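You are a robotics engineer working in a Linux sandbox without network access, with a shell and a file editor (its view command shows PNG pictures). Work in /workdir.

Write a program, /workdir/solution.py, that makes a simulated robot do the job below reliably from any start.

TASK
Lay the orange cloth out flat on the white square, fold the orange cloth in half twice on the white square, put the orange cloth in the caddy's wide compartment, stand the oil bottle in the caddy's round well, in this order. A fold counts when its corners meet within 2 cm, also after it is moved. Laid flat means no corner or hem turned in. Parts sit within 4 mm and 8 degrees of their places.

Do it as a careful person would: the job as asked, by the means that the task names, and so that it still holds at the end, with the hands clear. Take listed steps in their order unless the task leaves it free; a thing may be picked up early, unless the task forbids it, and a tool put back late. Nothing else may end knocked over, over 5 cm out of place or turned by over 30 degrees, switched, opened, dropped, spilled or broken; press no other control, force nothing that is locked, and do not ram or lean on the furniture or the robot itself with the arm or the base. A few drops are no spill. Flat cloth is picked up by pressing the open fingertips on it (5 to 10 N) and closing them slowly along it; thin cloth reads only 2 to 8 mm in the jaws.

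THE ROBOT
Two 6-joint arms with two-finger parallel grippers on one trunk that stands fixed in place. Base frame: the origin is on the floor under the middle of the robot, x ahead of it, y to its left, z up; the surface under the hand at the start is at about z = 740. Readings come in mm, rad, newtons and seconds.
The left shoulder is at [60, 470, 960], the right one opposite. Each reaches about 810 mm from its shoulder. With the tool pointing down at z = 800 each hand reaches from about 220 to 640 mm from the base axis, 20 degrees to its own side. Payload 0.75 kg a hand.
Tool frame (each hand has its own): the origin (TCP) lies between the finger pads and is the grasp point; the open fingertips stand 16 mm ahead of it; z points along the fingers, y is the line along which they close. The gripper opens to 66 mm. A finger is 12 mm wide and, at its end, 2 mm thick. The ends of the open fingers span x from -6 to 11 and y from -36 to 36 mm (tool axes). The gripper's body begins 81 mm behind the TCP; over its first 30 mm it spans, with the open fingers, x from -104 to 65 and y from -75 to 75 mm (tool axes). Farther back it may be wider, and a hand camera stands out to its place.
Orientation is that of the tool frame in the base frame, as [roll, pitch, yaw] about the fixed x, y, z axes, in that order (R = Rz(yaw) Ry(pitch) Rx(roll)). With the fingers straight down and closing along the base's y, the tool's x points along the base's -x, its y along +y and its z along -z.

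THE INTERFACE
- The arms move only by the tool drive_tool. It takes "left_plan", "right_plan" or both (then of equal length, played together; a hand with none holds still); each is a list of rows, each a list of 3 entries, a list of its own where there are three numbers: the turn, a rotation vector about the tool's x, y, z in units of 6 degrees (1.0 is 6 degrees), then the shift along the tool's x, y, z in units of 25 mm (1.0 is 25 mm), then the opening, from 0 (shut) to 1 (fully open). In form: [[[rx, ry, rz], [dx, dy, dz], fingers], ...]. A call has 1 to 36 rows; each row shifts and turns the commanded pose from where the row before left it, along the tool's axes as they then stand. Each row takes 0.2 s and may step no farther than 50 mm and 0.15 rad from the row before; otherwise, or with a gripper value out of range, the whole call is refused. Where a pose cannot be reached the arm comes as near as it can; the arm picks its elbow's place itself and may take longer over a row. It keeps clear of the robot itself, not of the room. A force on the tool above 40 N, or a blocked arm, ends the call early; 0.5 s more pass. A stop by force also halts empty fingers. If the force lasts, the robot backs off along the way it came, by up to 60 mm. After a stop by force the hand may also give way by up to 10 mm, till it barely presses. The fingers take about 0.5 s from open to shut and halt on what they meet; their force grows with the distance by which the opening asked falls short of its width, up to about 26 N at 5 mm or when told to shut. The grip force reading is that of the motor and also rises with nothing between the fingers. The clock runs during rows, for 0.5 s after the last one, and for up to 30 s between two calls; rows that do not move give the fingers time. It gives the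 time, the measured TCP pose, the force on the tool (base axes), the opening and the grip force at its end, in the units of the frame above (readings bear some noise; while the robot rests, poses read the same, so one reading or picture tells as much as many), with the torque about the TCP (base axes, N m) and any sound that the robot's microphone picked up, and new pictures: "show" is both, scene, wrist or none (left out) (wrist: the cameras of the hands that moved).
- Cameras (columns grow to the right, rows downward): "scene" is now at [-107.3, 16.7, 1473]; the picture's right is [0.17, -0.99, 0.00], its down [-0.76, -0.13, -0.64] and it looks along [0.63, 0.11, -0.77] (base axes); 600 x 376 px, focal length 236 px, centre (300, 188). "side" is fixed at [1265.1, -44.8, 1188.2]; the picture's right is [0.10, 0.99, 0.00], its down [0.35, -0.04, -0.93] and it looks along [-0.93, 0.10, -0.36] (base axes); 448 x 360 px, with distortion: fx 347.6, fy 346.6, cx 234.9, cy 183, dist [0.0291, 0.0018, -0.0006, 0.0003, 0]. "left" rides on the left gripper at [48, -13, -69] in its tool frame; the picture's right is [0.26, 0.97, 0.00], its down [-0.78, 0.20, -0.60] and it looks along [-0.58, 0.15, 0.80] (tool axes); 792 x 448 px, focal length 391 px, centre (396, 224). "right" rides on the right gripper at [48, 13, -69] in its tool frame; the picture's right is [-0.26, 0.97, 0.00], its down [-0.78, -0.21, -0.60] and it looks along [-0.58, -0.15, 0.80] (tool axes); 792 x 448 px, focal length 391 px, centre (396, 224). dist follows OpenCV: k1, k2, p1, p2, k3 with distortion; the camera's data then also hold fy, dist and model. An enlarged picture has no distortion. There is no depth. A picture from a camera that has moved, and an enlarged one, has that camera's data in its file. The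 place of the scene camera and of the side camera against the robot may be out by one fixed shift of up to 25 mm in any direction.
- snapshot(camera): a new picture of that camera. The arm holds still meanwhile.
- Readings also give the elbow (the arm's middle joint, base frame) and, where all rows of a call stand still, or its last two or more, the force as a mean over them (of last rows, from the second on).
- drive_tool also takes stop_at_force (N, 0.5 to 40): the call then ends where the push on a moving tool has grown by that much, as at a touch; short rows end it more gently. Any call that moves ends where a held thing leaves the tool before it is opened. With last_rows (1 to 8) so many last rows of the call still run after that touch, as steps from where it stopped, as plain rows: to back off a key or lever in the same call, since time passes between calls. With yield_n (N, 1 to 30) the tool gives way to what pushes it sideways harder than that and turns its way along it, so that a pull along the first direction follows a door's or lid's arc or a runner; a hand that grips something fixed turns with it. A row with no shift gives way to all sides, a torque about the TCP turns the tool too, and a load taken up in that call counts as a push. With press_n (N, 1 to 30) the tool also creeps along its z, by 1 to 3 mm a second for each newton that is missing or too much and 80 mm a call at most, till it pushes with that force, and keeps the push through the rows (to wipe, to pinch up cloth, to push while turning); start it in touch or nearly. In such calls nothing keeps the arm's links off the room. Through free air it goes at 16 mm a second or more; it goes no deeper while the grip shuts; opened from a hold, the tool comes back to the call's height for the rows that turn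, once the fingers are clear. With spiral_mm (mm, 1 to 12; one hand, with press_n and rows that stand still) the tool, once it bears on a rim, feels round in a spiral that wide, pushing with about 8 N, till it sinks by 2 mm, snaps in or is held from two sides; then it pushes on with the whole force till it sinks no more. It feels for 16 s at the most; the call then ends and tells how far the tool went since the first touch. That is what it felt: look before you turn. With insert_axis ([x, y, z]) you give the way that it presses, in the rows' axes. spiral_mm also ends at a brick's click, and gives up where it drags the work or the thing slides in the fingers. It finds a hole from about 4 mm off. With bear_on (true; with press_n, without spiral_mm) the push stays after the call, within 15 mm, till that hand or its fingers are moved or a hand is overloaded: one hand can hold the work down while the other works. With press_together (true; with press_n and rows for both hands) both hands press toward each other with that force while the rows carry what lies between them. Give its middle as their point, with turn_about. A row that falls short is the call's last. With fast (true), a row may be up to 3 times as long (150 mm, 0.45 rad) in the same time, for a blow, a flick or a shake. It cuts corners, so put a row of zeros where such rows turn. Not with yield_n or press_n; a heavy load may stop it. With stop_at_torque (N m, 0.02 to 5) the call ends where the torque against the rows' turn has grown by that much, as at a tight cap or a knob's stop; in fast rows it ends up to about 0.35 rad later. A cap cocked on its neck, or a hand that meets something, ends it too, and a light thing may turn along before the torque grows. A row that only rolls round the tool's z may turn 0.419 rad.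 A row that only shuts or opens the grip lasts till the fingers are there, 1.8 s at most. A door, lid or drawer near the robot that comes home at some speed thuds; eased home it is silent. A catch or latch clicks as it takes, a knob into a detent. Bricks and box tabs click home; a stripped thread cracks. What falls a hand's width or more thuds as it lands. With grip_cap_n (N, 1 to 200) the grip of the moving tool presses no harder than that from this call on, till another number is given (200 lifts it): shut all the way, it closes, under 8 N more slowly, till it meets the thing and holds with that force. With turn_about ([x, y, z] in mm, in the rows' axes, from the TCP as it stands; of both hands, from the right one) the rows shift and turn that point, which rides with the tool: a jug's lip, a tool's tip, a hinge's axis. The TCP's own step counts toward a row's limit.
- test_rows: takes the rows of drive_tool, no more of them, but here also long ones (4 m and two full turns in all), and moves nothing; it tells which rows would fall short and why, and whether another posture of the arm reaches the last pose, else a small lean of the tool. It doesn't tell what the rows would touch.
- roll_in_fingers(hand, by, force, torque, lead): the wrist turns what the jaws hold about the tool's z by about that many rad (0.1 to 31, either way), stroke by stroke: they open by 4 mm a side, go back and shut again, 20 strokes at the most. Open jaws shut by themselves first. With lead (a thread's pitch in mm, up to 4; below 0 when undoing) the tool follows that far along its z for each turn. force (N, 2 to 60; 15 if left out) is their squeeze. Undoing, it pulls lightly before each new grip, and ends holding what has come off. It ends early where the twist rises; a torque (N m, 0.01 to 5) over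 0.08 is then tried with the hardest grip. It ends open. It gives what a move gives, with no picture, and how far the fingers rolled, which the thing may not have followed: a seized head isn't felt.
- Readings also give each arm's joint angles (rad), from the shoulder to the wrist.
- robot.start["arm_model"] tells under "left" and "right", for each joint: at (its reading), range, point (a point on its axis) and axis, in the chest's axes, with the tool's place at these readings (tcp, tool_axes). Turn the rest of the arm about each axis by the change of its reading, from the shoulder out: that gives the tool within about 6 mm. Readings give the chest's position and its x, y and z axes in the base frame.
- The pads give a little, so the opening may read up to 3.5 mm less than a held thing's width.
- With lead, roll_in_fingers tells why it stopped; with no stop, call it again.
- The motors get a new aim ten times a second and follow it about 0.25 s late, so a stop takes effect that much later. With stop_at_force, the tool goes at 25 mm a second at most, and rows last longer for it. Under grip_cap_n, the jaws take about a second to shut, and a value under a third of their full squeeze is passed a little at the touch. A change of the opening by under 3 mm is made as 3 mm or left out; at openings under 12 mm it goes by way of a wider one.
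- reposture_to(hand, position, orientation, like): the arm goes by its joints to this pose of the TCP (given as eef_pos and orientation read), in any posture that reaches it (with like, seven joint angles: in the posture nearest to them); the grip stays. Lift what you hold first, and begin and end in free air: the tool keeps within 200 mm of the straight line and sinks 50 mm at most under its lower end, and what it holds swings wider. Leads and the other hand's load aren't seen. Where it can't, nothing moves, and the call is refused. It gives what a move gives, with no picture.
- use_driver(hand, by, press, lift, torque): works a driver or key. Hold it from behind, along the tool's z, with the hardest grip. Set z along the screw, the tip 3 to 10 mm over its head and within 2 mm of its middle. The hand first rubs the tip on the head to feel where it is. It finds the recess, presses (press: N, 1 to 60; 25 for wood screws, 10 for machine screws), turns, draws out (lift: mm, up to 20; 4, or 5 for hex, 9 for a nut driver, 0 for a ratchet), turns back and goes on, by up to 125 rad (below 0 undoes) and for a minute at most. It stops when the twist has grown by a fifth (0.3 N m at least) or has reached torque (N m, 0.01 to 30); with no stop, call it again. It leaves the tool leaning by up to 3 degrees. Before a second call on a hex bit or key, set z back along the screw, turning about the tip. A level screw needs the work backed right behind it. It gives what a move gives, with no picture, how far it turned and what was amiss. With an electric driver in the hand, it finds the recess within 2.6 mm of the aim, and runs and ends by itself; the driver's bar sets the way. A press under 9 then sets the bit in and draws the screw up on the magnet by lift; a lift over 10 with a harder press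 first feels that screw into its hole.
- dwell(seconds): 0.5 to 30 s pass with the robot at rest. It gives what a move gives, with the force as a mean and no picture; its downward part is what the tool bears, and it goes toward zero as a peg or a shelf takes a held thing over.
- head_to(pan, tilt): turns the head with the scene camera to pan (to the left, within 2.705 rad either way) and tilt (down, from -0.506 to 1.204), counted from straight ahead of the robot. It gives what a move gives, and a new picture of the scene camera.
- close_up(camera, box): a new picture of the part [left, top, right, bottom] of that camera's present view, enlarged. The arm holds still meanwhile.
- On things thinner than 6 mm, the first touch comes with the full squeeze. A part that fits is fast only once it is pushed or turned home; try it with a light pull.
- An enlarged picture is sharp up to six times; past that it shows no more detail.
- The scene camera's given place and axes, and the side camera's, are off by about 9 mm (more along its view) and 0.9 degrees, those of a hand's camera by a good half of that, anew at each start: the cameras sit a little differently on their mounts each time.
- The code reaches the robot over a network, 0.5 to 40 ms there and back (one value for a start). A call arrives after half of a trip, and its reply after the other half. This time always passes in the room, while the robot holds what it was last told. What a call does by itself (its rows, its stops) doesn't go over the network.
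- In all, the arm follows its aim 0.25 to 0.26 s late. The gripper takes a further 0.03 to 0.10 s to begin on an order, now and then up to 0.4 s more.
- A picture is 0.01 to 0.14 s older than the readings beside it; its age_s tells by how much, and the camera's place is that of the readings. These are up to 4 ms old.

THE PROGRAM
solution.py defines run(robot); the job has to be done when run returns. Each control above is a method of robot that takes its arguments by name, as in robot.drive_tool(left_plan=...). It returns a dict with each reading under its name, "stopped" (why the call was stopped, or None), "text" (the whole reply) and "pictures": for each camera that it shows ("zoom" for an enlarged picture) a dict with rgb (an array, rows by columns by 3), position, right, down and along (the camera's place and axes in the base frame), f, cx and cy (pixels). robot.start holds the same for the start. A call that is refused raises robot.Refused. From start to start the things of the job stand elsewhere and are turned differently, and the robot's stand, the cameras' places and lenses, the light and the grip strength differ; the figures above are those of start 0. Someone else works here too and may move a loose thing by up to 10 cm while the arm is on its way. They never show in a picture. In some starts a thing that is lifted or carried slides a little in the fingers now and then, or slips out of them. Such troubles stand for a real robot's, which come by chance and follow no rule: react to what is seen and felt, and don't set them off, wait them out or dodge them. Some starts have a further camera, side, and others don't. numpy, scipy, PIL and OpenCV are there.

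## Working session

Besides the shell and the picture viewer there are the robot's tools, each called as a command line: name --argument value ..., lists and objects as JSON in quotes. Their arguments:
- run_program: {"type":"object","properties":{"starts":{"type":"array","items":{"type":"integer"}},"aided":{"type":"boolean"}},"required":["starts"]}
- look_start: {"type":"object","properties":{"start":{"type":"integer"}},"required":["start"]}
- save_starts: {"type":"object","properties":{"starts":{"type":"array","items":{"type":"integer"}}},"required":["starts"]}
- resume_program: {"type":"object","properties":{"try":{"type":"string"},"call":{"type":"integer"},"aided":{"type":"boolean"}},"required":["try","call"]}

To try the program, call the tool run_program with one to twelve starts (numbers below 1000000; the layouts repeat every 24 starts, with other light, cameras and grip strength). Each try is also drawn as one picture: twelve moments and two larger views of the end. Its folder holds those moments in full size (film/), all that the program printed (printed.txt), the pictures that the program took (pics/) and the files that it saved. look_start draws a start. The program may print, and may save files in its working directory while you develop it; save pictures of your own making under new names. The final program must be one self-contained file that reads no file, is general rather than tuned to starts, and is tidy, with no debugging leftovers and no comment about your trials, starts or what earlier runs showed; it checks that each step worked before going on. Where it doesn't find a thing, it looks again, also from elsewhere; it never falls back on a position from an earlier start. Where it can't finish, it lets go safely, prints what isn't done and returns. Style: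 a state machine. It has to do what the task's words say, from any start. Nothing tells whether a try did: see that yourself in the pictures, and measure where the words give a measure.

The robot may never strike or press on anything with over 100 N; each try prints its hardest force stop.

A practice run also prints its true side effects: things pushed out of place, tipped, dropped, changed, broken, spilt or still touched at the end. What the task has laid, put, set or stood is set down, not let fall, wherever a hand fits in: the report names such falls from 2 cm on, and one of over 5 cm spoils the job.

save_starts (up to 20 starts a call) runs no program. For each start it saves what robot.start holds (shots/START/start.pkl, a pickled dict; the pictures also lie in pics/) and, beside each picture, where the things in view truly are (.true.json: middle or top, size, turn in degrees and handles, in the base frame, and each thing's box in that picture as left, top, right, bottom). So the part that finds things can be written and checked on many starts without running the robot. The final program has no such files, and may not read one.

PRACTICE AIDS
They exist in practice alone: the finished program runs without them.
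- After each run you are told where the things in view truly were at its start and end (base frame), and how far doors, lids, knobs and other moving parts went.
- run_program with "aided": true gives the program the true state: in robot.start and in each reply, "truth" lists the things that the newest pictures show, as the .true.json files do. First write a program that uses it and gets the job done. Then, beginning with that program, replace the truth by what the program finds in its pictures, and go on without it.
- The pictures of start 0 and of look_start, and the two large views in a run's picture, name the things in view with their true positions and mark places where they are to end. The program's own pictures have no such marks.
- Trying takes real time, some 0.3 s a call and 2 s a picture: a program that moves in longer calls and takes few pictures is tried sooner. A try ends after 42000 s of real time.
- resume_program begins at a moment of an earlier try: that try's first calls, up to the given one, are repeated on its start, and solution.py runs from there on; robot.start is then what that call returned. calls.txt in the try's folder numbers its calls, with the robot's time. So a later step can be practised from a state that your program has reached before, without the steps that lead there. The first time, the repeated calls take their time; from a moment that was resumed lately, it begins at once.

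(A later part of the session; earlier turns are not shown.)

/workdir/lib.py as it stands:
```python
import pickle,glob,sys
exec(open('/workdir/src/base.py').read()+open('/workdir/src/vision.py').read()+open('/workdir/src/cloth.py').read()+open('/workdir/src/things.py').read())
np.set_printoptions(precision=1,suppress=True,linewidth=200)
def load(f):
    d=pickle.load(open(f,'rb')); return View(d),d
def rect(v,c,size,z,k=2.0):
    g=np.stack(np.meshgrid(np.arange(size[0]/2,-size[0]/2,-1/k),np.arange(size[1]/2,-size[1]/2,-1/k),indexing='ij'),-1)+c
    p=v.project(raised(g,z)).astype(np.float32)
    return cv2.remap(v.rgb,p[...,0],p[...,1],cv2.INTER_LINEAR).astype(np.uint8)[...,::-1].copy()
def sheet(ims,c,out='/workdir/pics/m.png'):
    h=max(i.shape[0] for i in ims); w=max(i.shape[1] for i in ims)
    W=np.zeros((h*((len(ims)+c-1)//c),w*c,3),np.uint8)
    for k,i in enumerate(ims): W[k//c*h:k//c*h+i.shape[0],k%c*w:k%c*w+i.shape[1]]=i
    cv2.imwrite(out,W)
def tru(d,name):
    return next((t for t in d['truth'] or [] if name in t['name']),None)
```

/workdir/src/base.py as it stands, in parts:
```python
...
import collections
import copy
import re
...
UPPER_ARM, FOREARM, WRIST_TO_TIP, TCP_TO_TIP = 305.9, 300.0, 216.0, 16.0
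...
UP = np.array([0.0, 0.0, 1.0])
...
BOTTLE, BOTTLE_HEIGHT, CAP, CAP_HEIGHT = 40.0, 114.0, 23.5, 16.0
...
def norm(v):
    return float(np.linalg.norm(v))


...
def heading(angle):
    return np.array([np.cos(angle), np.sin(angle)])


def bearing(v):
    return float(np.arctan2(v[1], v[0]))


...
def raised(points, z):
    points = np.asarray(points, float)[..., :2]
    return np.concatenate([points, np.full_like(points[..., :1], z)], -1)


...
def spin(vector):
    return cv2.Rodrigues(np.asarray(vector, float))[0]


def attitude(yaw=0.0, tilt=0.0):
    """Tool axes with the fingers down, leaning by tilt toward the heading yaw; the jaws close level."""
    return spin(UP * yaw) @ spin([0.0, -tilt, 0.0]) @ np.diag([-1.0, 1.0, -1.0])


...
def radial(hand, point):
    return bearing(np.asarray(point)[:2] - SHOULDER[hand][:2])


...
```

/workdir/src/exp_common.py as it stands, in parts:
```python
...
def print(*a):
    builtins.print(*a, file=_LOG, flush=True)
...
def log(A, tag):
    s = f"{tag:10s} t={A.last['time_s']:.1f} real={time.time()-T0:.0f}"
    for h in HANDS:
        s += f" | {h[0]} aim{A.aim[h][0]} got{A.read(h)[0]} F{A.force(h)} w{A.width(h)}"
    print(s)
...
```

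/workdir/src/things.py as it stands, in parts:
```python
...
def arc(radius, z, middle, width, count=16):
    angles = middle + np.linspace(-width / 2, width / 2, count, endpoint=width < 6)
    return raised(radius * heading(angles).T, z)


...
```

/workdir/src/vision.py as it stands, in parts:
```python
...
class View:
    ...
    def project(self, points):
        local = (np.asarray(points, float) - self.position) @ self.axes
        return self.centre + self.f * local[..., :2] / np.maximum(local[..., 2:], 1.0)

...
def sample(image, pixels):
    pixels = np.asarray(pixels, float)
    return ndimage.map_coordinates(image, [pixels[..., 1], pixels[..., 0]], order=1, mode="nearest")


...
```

```bash
cd /workdir; cat > an48.py <<'EOF'
# overlay of bottle rings on grip pictures
from lib import *
import re
def grips(pat):
    for D in sorted(glob.glob(pat)):
        L=open(D+'/log.txt').read().split('\n')
        for i,l in enumerate(L):
            if 'GRIP foot' in l:
                foot=np.array(re.search(r'foot \[(.*?)\]',l).group(1).split(),float); n=int(L[i+1].split()[1])
                yield D[5:]+':%d'%n,*load(f'{D}/v{n:02d}_grip.pkl'),foot
if __name__=='__main__':
  ims=[]
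  for name,v,d,foot in list(grips('runs/045_start*'))[0:24:4]:
    im=np.ascontiguousarray(v.rgb.astype(np.uint8)[...,::-1]); away=bearing(foot[:2]-v.position[:2])
    for r,z in ((20,0),(20,20),(20,40),(20,60),(20,70),(20,80),(11.75,98),(11.75,114)):
        P=foot+raised(r*heading(away+np.pi+np.linspace(-1.4,1.4,30)).T,z)
        cv2.polylines(im,[v.project(P).round().astype(np.int32)],False,(0,255,0),1)
    ims.append(im[:,150:600])
  sheet(ims,3)
EOF
python3 an48.py
```

```text
(no output)
```

View /workdir/pics/m.png

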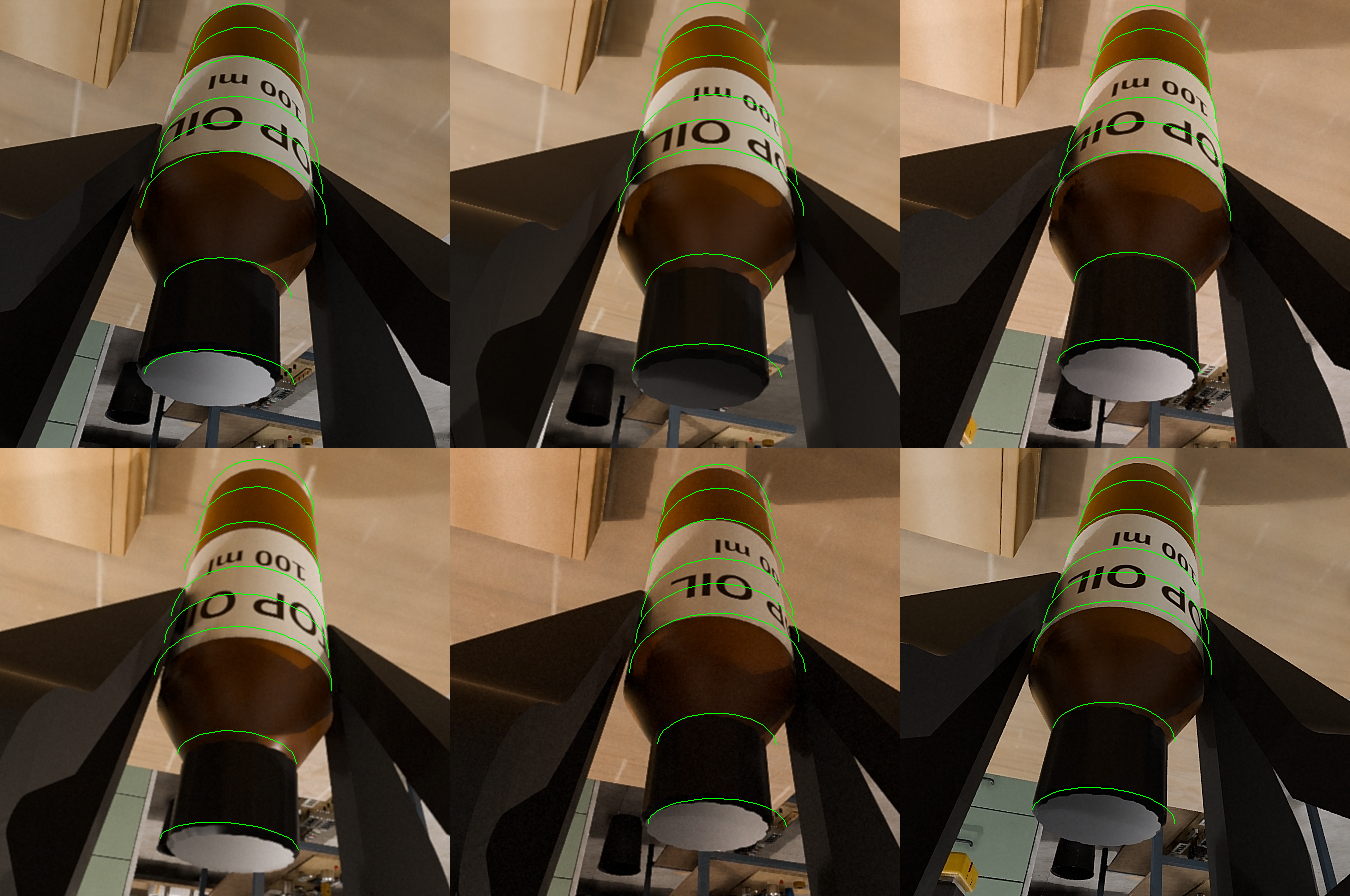

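```bash
cd /workdir; cat > src/grip.py <<'EOF'


class BottleGrip:
    """How the bottle sits in the left hand, and how that hand's camera corrects the well's place.

    Offset is the bottle's foot in the tool frame, and tilt the tool's tilt at which the bottle is upright.
    """

    def __init__(self, offset, tilt, well_error):
        self.offset, self.tilt, self.well_error = offset, tilt, well_error
        self.print = None

    def foot(self, tip, axes):
        return tip + axes @ self.offset

    def pose(self, foot, lean):
        axes = attitude(radial("left", foot), self.tilt + lean)
        return foot - axes @ self.offset, axes

    def moved(self, slide, shift, swing):
        """The offset and tilt after the bottle has slid down, shifted across and swung between the pads."""
        frame = attitude(0.0, self.tilt).T
        pad = np.array([0.0, 0.0, -0.5 * TCP_TO_TIP])
        return pad + spin([0.0, -swing, 0.0]) @ (self.offset - pad + frame @ [shift, 0.0, -slide]), self.tilt + swing

    def prints(self, view, pose, motions, blur):
        """For each motion, the normalised picture of the bottle's label and shoulder, unrolled."""
        heights = np.arange(34.0, 104.0, blur)
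        radii = np.interp(heights, [84.0, 98.0], [BOTTLE / 2, CAP / 2])
        skin = np.array([arc(radius, z, np.pi, 1.7, 20) for radius, z in zip(radii, heights)])
        points = np.array([offset + skin @ attitude(0.0, tilt) for offset, tilt in (self.moved(*motion) for motion in motions)])
        light = cv2.GaussianBlur(np.sqrt(view.rgb.mean(-1)), (0, 0), 2.0 * blur)
        prints = sample(light, view.project(pose[0] + points @ pose[1].T))
        prints = (prints - ndimage.uniform_filter1d(prints, int(12 / blur) | 1, axis=1)).reshape(len(motions), -1)
        return prints / (np.linalg.norm(prints, axis=1, keepdims=True) + 1e-9)

    def note(self, view, pose):
        self.print = {blur: self.prints(view, pose, [(0.0, 0.0, 0.0)], blur)[0] for blur in (2.0, 1.0)}

    def motion(self, view, pose):
        """How the bottle has moved in the jaws since it was noted, or None if it isn't recognised."""
        grid = list(itertools.product(np.arange(-6.0, 28.0, 2.0), np.arange(-9.0, 10.0, 3.0), np.arange(-0.4, 0.41, 0.08)))
        scale = np.array([1.0, 1.0, 0.03])
        best = np.array(grid[np.argmax(self.prints(view, pose, grid, 2.0) @ self.print[2.0])]) / scale
        fit = optimize.minimize(lambda motion: -self.prints(view, pose, [motion * scale], 1.0)[0] @ self.print[1.0], best,
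                                method="Nelder-Mead", options={"initial_simplex": best + np.eye(4, 3), "xatol": 0.1, "fatol": 0.002})
        self.fit = -fit.fun
        return fit.x * scale if fit.fun < -0.6 else None
EOF
sed -i 's/^import copy/import copy\nimport itertools/' src/base.py
cat > an49.py <<'EOF'
from an48 import *
import time
exec(open('src/grip.py').read())
np.set_printoptions(precision=2)
last=None
for name,v,d,foot in list(grips('runs/04[45]_start*')):
    pose=d['hands']['left'][:2]; k=name.split(':')[0]
    if k!=last:
        yaw=radial('left',foot); up=pose[1].T@UP; tilt=float(np.arctan2(-up[0],-up[2])); tilt=float(np.arcsin(pose[1][:2,2]@heading(yaw)))
        g=BottleGrip(pose[1].T@(foot-pose[0]),tilt,0); g.note(v,pose); last=k
    else:
        t=time.time(); m=g.motion(v,pose); print(name,'tilt %.2f'%g.tilt,g.offset,m,'fit %.2f'%g.fit,'%.1fs'%(time.time()-t), m is not None and g.moved(*m)[0]-g.offset)
EOF
python3 an49.py
```

```text
044_start30:31 tilt 0.17 [14.94  0.05 58.06] [0.24 0.2  0.  ] fit 0.95 0.4s [-0.23  0.    0.28]
044_start31:31 tilt 0.17 [10.38  0.03 56.95] [ 0.63 -0.01  0.  ] fit 0.92 0.4s [-0.05  0.    0.64]
044_start33:44 tilt 0.19 [14.86 -0.02 57.84] [0.23 0.24 0.  ] fit 0.97 0.4s [-0.27  0.    0.29]
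044_start34:44 tilt 0.45 [33.91 -0.03 55.  ] [1.21 0.09 0.01] fit 0.89 0.6s [-0.29  0.    1.51]
044_start35:30 tilt 0.17 [13.57  0.01 60.96] [-0.38  0.04 -0.  ] fit 0.95 0.4s [ 0.01  0.   -0.39]
044_start36:45 tilt 0.45 [33.03  0.04 52.22] [ 0.03 -0.03 -0.  ] fit 0.90 0.5s [0.05 0.   0.01]
044_start38:23 tilt 0.17 [12.62  0.01 59.18] [0.26 0.38 0.  ] fit 0.96 0.3s [-0.45  0.    0.35]
044_start39:26 tilt 0.17 [10.33  0.04 60.38] [-0.31  0.16 -0.  ] fit 0.95 0.6s [ 0.03  0.   -0.32]
044_start45:32 tilt 0.17 [15.92 -0.   72.8 ] [-0.03  0.24 -0.  ] fit 0.99 0.4s [-0.14  0.   -0.01]
044_start46:22 tilt 0.17 [13.56  0.01 58.81] [ 0.35  0.19 -0.  ] fit 0.96 0.4s [-0.07  0.    0.37]
045_start24:37 tilt 0.18 [12.43 -0.04 58.66] [0.13 0.2  0.  ] fit 0.94 0.5s [-0.2   0.    0.16]
045_start25:30 tilt 0.17 [13.2   0.03 57.16] [0.25 0.32 0.  ] fit 0.95 0.4s [-0.39  0.    0.32]
045_start26:32 tilt 0.17 [13.88 -0.03 57.67] [-0.55  0.19 -0.01] fit 0.95 0.5s [ 0.21  0.   -0.61]
045_start27:29 tilt 0.17 [15.58 -0.04 55.73] [ 1.86 -0.6   0.01] fit 0.96 0.6s [0.36 0.   1.87]
045_start28:31 tilt 0.17 [12.37  0.   58.25] [-1.13  0.65 -0.01] fit 0.95 0.5s [-0.24  0.   -1.11]
045_start32:32 tilt 0.17 [10.69 -0.02 58.68] [ 2.94 -7.12  0.05] fit 0.78 0.8s [3.81 0.   2.54]
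045_start37:43 tilt 0.23 [15.46 -0.04 57.65] [ 0.41  0.21 -0.  ] fit 0.94 0.4s [0.01 0.   0.42]
045_start40:25 tilt 0.17 [12.91  0.03 58.43] [0.24 0.02 0.  ] fit 0.97 0.5s [0.   0.   0.24]
045_start41:29 tilt 0.17 [12.54  0.01 60.73] [0.05 0.2  0.  ] fit 0.97 0.4s [-0.22  0.    0.09]
045_start42:29 tilt 0.43 [27.75 -0.05 54.25] [ 0.28  0.19 -0.  ] fit 0.84 0.5s [0.03 0.   0.3 ]
045_start43:24 tilt 0.17 [13.3   0.05 56.04] [ 0.54  0.19 -0.  ] fit 0.97 0.4s [-0.02  0.    0.55]
045_start47:30 tilt 0.39 [32.28  0.09 68.15] [ 1.42 -0.64  0.01] fit 0.96 0.7s [0.39 0.   1.39]
045_start47:31 tilt 0.39 [32.28  0.09 68.15] [ -1.89 -17.61   0.12] fit 0.93 1.0s [ 7.11  0.   -3.14]
045_start47:32 tilt 0.39 [32.28  0.09 68.15] [-10.01 -36.17   0.25] fit 0.84 1.3s [14.32  0.   -9.02]
045_start47:33 tilt 0.39 [32.28  0.09 68.15] None fit 0.39 1.0s False
```

```bash
cd /workdir; ls; wc -l src/*.py
```

```text
__pycache__
an1.py
an10.py
an11.py
an12.py
an13.py
an14.py
an15.py
an16.py
an17.py
an2.py
an28.py
an29.py
an3.py
an30.py
an31.py
an32.py
an33.py
an34.py
an35.py
an36.py
an37.py
an38.py
an39.py
an4.py
an40.py
an41.py
an42.py
an43.py
an44.py
an45.py
an46.py
an47.py
an48.py
an49.py
an5.py
an6.py
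an7.py
an8.py
an9.py
build.sh
cm.py
ed.py
final.sh
fm.sh
fv.sh
lib.py
mk.sh
mont.py
ms.sh
old
pics
pv.sh
pz.py
runs
seq.sh
shots
sl.sh
solution.py
src
start0
sur
t1.py
t2.py
tips.pkl
v.sh
vz.py
xv.sh
zs.sh
   330 src/base.py
   179 src/cloth.py
    19 src/e1.py
    36 src/e2.py
    80 src/e3.py
   102 src/e4.py
    25 src/exp_common.py
    48 src/grip.py
   325 src/handling.py
   119 src/job_bottle.py
   260 src/job_flat.py
    86 src/job_fold.py
   161 src/job_look.py
     4 src/main.py
    51 src/r10.py
    33 src/r11.py
    22 src/r12.py
    19 src/r13.py
    33 src/r14.py
    11 src/r15.py
     7 src/r16.py
     2 src/r17.py
    21 src/r18.py
     2 src/r19.py
     2 src/r20.py
     7 src/r21.py
     6 src/r22.py
    14 src/r23.py
    13 src/r24.py
    20 src/r25.py
    41 src/r26.py
    14 src/r27.py
    21 src/r28.py
     5 src/r29.py
    63 src/r3.py
    15 src/r30.py
     8 src/r31.py
     6 src/r32.py
     6 src/r33.py
    10 src/r34.py
    26 src/r35.py
    25 src/r36.py
    10 src/r37.py
     8 src/r38.py
    85 src/r4.py
    47 src/r5.py
    31 src/r6.py
    72 src/r7.py
    24 src/r8.py
    18 src/r9.py
   108 src/things.py
   231 src/vision.py
   141 src/x1.py
    11 src/x2.py
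    49 src/x3.py
    57 src/x4.py
  3169 total
```

```bash
cd /workdir; cat src/grip.py; cat src/job_bottle.py; cat src/e4.py
```

```text
class BottleGrip:
    """How the bottle sits in the left hand, and how that hand's camera corrects the well's place.

    Offset is the bottle's foot in the tool frame, and tilt the tool's tilt at which the bottle is upright.
    """

    def __init__(self, offset, tilt, well_error):
        self.offset, self.tilt, self.well_error = offset, tilt, well_error
        self.print = None

    def foot(self, tip, axes):
        return tip + axes @ self.offset

    def pose(self, foot, lean):
        axes = attitude(radial("left", foot), self.tilt + lean)
        return foot - axes @ self.offset, axes

    def moved(self, slide, shift, swing):
        """The offset and tilt after the bottle has slid down, shifted across and swung between the pads."""
        frame = attitude(0.0, self.tilt).T
        pad = np.array([0.0, 0.0, -0.5 * TCP_TO_TIP])
        return pad + spin([0.0, -swing, 0.0]) @ (self.offset - pad + frame @ [shift, 0.0, -slide]), self.tilt + swing

    def prints(self, view, pose, motions, blur):
        """For each motion, the normalised picture of the bottle's label and shoulder, unrolled."""
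        heights = np.arange(34.0, 104.0, blur)
        radii = np.interp(heights, [84.0, 98.0], [BOTTLE / 2, CAP / 2])
        skin = np.array([arc(radius, z, np.pi, 1.7, 20) for radius, z in zip(radii, heights)])
        points = np.array([offset + skin @ attitude(0.0, tilt) for offset, tilt in (self.moved(*motion) for motion in motions)])
        light = cv2.GaussianBlur(np.sqrt(view.rgb.mean(-1)), (0, 0), 2.0 * blur)
        prints = sample(light, view.project(pose[0] + points @ pose[1].T))
        prints = (prints - ndimage.uniform_filter1d(prints, int(12 / blur) | 1, axis=1)).reshape(len(motions), -1)
        return prints / (np.linalg.norm(prints, axis=1, keepdims=True) + 1e-9)

    def note(self, view, pose):
        self.print = {blur: self.prints(view, pose, [(0.0, 0.0, 0.0)], blur)[0] for blur in (2.0, 1.0)}

    def motion(self, view, pose):
        """How the bottle has moved in the jaws since it was noted, or None if it isn't recognised."""
        grid = list(itertools.product(np.arange(-6.0, 28.0, 2.0), np.arange(-9.0, 10.0, 3.0), np.arange(-0.4, 0.41, 0.08)))
        scale = np.array([1.0, 1.0, 0.03])
        best = np.array(grid[np.argmax(self.prints(view, pose, grid, 2.0) @ self.print[2.0])]) / scale
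        fit = optimize.minimize(lambda motion: -self.prints(view, pose, [motion * scale], 1.0)[0] @ self.print[1.0], best,
                                method="Nelder-Mead", options={"initial_simplex": best + np.eye(4, 3), "xatol": 0.1, "fatol": 0.002})
        self.fit = -fit.fun
        return fit.x * scale if fit.fun < -0.6 else None

    # ------------------------------------------------------------ states that stand the bottle in the well

    def see_bottle(self):
        """The bottle's foot, wherever it stands upright; or None."""
        for view in self.caddy_views():
            for floor, around, reach in ((TABLE, self.square + [40, 480], 220), (CADDY_TOP, self.well, 110)):
                place = find_bottle(view, around, reach, floor)
                if place is not None:
                    return raised(place, floor)
        return None

    def take_bottle(self):
        foot = self.see_bottle() if self.spend("bottle", 8) else None
        if foot is None:
            return None
        yaw = radial("left", self.well)
        stance = level_attitude("left", raised(self.well + 12 * heading(yaw), 870), yaw)
        tilt = max(0.18, stance[1] if stance else 0.6)
        well = find_well(self.look_down("left", self.well, 38, CADDY_TOP + 78, tilt), self.well, 25)
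        if well is None:
            return self.take_bottle
        view = self.look_down("left", foot[:2], 12, foot[2] + BOTTLE_HEIGHT + 34, tilt)
        place = find_bottle(view, foot[:2], 40, foot[2], False)
        if place is None:
            return self.take_bottle
        outward = raised(heading(radial("left", place)), 0.0)
        grip = raised(place, foot[2] + 60) + 2 * outward
        self.arms.move({"left": [(grip + 45 * UP - 8 * outward,), (grip,), (None, None, 46.0), (None, None, 0.0), (None,)]},
                       speed=120)
        tip, axes = self.arms.pose("left")
        self.grip = BottleGrip(axes.T @ (raised(place, foot[2]) - tip) * [1, 0, 1], tilt, well - self.well)
        self.spent["insertion"] = 0
        return self.carry_bottle if self.holds_bottle() else self.leave_bottle

    def holds_bottle(self):
        return abs(self.arms.width("left") - BOTTLE + 2) < 4

    def move_bottle(self, feet, speed):
        """Takes the held bottle's foot through (place, lean) pairs. True if it is still in the jaws."""
        path = [self.grip.pose(foot, lean) for foot, lean in feet]
        return self.arms.move({"left": path}, speed=speed, through_slips=False) and self.holds_bottle()

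    def watch_grip(self):
        """Allows for a bottle that the hand's camera shows to have slid down in the jaws."""
        self.arms.rest(["left"], show="wrist")
        tip, axes = self.arms.pose("left")
        slide = bottle_slide(self.eyes.wrist("left"), self.grip.foot(tip, axes))
        if slide is not None and slide > 4:
            self.grip.offset = self.grip.offset - axes.T @ (slide * UP)

    def beside_caddy(self, foot):
        """The place on the table from which the way to the well is shortest."""
        local = turned(foot[:2] - self.well, -self.caddy_yaw)
        return self.well + turned([-10.0, (1 if local[1] > -60 else -1) * (COMPARTMENT[1] / 2 + 55)], self.caddy_yaw)

    def carry_bottle(self):
        """Low round the caddy to the side of the well, then up and over it."""
        foot = self.grip.foot(*self.arms.pose("left"))
        low, side = max(foot[2], TABLE) + 14, self.beside_caddy(foot)
        if abs(turned(foot[:2] - self.well, -self.caddy_yaw)[1]) < COMPARTMENT[1] / 2 + 25:
            side = foot[:2]
        if not self.move_bottle([(raised(foot, low), 0.0), (raised(side, low), 0.0)], 55):
            return self.leave_bottle
        before = self.well
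        self.see_caddy()
        if norm(self.well - before) < 2.5:
            self.well = before
        over = raised(self.well + self.grip.well_error, CADDY_TOP + 18)
        for place in (raised(side, over[2]), over):
            if not self.move_bottle([(place, 0.0)], 55):
                return self.leave_bottle
            self.watch_grip()
        return self.insert_bottle

    def insert_bottle(self):
        """The leaning bottle dips its edge into the well, which centres it; then it is righted and lowered."""
        rim = raised(self.well + self.grip.well_error, CADDY_TOP)
        outward = raised(heading(radial("left", rim)), 0.0)

        def dipped(lean, depth, beyond):
            return rim + beyond * outward + (BOTTLE / 2 * np.sin(lean) - depth) * UP, lean

        if not self.move_bottle([dipped(0.3, -6.0, 3.0)], 60):
            return self.leave_bottle
        rim = rim - np.clip(self.arms.miss("left"), -3, 3)
        self.move_bottle([dipped(0.3, 5.0, 2.0), dipped(0.3, 7.0, -1.0)], 20)
        self.move_bottle([dipped(lean, depth, -2.0) for lean, depth in ((0.24, 7.5), (0.18, 8.0), (0.12, 9.0), (0.06, 10.0))]
                         + [dipped(0.0, 11.0, 0.0)], 20)
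        if self.arms.miss("left")[2] < 6:
            self.move_bottle([dipped(0.0, CADDY_TOP - CADDY_FLOOR + 1.0, 0.0)], 35)
        if not self.holds_bottle() or self.grip.foot(*self.arms.pose("left"))[2] < CADDY_TOP - 12:
            return self.leave_bottle
        self.move_bottle([dipped(0.0, -18.0, 0.0)], 60)
        self.watch_grip()
        if self.spend("insertion", 2):
            self.grip.well_error = self.grip.well_error + turned([2.5, 0.0], 2.4 * self.spent["insertion"])
            return self.insert_bottle
        side = self.beside_caddy(rim)
        self.move_bottle([dipped(0.0, -25.0, 0.0), (raised(side, CADDY_TOP + 25), 0.0)], 55)
        return self.leave_bottle

    def leave_bottle(self):
        """Sets down what is still held where it is, opens the hand and lifts it clear."""
        arms = self.arms
        if arms.width("left") > 15 and self.grip.foot(*arms.pose("left"))[2] > CADDY_FLOOR + 4:
            arms.move({"left": [(raised(arms.aim("left")[0], TABLE + 56),)]}, speed=25, stop_at_force=12)
        tip, axes = arms.pose("left")
        arms.move({"left": [(tip, axes), (None, None, 48.0), (None, None, FULL_OPEN), (None,)]})
        self.grip = None
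        arms.move({"left": [(tip - 45 * axes[:, 2],), (raised(tip - 45 * axes[:, 2], tip[2] + 110),)]}, speed=120)
        return self.check_bottle

    def check_bottle(self):
        """The cap has to stand over the well, at the height of a bottle on the well's floor."""
        self.step_aside()
        view = self.eyes.scene(raised(rectangle(self.well + [50, 0], (330, 300)), CADDY_TOP))
        self.done[3] = find_bottle(view, self.well, 12, CADDY_FLOOR, False) is not None
        return None if self.done[3] else self.take_bottle

import inspect
def chain(n=2):
    names = [f.function for f in inspect.stack(0)[2:9] if f.function not in ('move', 'play', 'rest', 'step', 'run', '<dictcomp>', 'wrapped_put')]
    return '<'.join(names[:n])
class Dev(Job):
    n = 0; tag = ''; t = None; dS = np.zeros(2)
    def __init__(self, robot):
        super().__init__(robot); A = self.arms; H = self.handler; play = A.play; put = H.put_down
        def logged(tracks, **k):
            ok = play(tracks, **k); who = chain()
            if not who.startswith(('park', 'shots', 'step_aside', 'let_go')) or not ok:
                print(f"  {who:24s}{'' if ok else ' CUT'} t={A.last['time_s']:.1f}" + ''.join(f" | {h[0]} {A.pose(h)[0]} lag{A.miss(h)} F{np.round(A.last[h + '_contact_force']).astype(int)} w{A.width(h)}" for h in tracks))
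            return ok
        def wrapped_put(*a, **k):
            self.hang(); return put(*a, **k)
        pinch = H.pinch
        def logged_pinch(ps, **k):
            C = TC(self) if self.t else None
            print('  PINCH', [(p.hand[0], p.middle.round().tolist(), 'yaw %.2f tilt %.2f askew %.2f op %d' % (p.yaw, p.tilt, p.askew, p.opening), C is not None and int(np.linalg.norm(C[:, :2] - (p.middle - p.line * (p.opening / 2 - 2)), axis=1).min())) for p in ps])
            return pinch(ps, **k)
        A.play, H.put_down, H.pinch = logged, wrapped_put, logged_pinch
    def hang(self):
        A = self.arms; hs = [h for h in HANDS if h in self.handler.held]
        if not hs: return
        P = np.mean([A.pose(h)[0] for h in hs], 0); z = P[2]
        v = self.eyes.scene(np.vstack([raised(rectangle(P, (240, 380)), TABLE), raised(rectangle(P, (60, 380)), z + 30)]))
        self.t = truth(self.robot.seen); self.keep('hang', v, None, self.t)
        if self.t: print('   hand->corners', {h: np.linalg.norm(TC(self) - A.pose(h)[0], axis=1).round().astype(int).tolist() for h in hs})
    def see_cloth(self):
        o = super().see_cloth(); self.t = truth(self.robot.seen)
        self.keep(self.tag, self.view, o, self.t)
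        if o is not None and (o.area > .7 * 9e4 or self.tag.startswith('check')):
            s = Sheet(o); print('   sheet sides', s.sides, 'fill %.3f' % s.fill, 'gaps', s.gaps, 'cuts', s.cuts, 'wav', np.array(s.waviness), 'yaw %.2f' % s.yaw, 'mid', s.middle - self.square)
        if self.t and self.tag.startswith('check'): self.spread()
        return o
    def spread(self):
        C = TC(self); print('   SPREAD', self.tag, sorted(int(norm(C[i] - C[j])) for i in range(4) for j in range(i)))
    def see_caddy(self):
        v = super().see_caddy(); self.keep('caddy_' + self.tag, v, None, truth(self.robot.seen))
        if self.well is not None: print('   well', self.well - self.square, 'yaw %.2f' % self.caddy_yaw, 'covered', len(covered_floor(v, self.well, self.caddy_yaw)))
        return v
    def watch_grip(self):
        o = self.grip.offset; super().watch_grip(); v = self.eyes.wrist('left'); foot = self.grip.foot(*self.arms.pose('left')); b = truth(self.arms.last, 'oil bottle')
        print('   GRIP foot', foot, 'changed', self.grip.offset - o, 'slide', bottle_slide(v, foot), b and {k: b[k] for k in b if k in ('top', 'middle', 'centre')}); self.keep('grip', v, None, None)
    def check_stowed(self):
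        s = super().check_stowed(); self.look_caddy(); return s
    def look_caddy(self):
        M = self.well - WELL_TO_COMPARTMENT * heading(self.caddy_yaw)
        v = self.eyes.scene(raised(rectangle(M, (280, 300)), 760)); self.t = truth(self.robot.seen); self.keep('stowed', v, None, self.t); self.spread()
    def keep(self, tag, v, o, t):
        self.n += 1
        print('LOOK', self.n, tag, 'area %.2f' % (o.area / 9e4) if o else None, t and np.array(t['own_corners']).astype(int).tolist(), t and (t['lies_open'], t['top_z']), 'real %d' % (time.time() - T0))
        pickle.dump(dict(rgb=v.rgb.astype(np.uint8), position=v.position, right=v.axes[:, 0], down=v.axes[:, 1], along=v.axes[:, 2], f=v.f, cx=v.centre[0] + .5, cy=v.centre[1] + .5, square=self.square, truth=t, hands={h: (*self.arms.pose(h), self.arms.width(h)) for h in HANDS}, dS=self.dS, well=self.well, caddy_yaw=self.caddy_yaw), open(f'v{self.n:02d}_{tag}.pkl', 'wb'))
        im = np.ascontiguousarray(v.rgb.astype(np.uint8)[..., ::-1])
        if o:
            cv2.polylines(im, [v.project(raised(o.points, 741.5)).round().astype(np.int32)], True, (255, 0, 0), 1)
            for p in o.tips:
                u = v.project(raised(p.place, 741.5)).astype(int); cv2.putText(im, '%d/%.1f' % (np.degrees(p.angle), p.cornerness), tuple(u), 0, .4, (0, 90, 0), 1)
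        if t:
            for k, c in enumerate(t['own_corners']):
                cv2.circle(im, tuple(v.project(np.array(c) + np.r_[self.dS, 0]).astype(int)), 3, (0, 0, 255), -1)
        cv2.imwrite(f'a{self.n:02d}_{tag}.jpg', im)
    def zoom(self, tag, P, r):
        v = self.eyes.scene(raised(rectangle(P, r), TABLE)); self.keep(tag, v, None, self.t)
    def wrist_view(self, tag, hand):
        self.arms.rest([hand], show='wrist'); self.keep(tag, self.eyes.wrist(hand), None, self.t)

class Spy:
    def __init__(self, robot):
        self.r = robot; self.start = robot.start; self.Refused = robot.Refused; self.seen = robot.start; self.calls = 0
    def __getattr__(self, name):
        def call(**k):
            r = getattr(self.r, name)(**k); self.calls += 1
            if name == 'close_up' or r.get('pictures'): self.seen = r
            if r.get('stopped') or 'out of reach' in r['text']: print('  STOP', name, r.get('stopped'), [l for l in r['text'].split('\n') if 'out of reach' in l])
            for l in r['text'].split('\n'):
                if 'sound' in l or 'hear' in l or 'microphone' in l: print('  SOUND', l)
            return r
        return call

def begin(robot, cls=Dev):
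    J = cls(Spy(robot)); A = J.arms; state = J.find_square
    while state == J.find_square: state = step(J, state)
    S = J.square; t = truth(robot.start, 'white square')
    J.dS = S - np.array(t['top'][:2]) if t else np.zeros(2); print('dS', J.dS)
    print('STATE', dict(square=S.tolist(), dS=J.dS.tolist(), offsets={h: A.offsets[h].round(5).tolist() for h in HANDS}, mount={h: J.eyes.mount[h].round(5).tolist() for h in HANDS}, pos=J.eyes.whole.position.tolist(), axes=J.eyes.whole.axes.tolist()))
    J.var = int(round(robot.start['left_eef_pos'][0] * 10))
    return J

def TC(J): return np.array(J.t['own_corners']) + np.r_[J.dS, 0]
def step(J, state):
    J.tag = state.__name__; print('##', J.tag, J.arms.last['time_s'], 'call', J.robot.calls); return state()

def restore(robot, st, cls=Dev):
    J = cls(Spy(robot)); A = J.arms
    J.square, J.dS = np.array(st['square']), np.array(st['dS'])
    for h in HANDS:
        A.offsets[h] = np.array(st['offsets'][h]); J.eyes.mount[h] = np.array(st['mount'][h]); A.aims[h] = A.pose(h)
    J.eyes.whole = View(robot.snapshot(camera='scene')['pictures']['scene']).placed(np.array(st['pos']), np.array(st['axes']))
    J.var = 0
    return J
```

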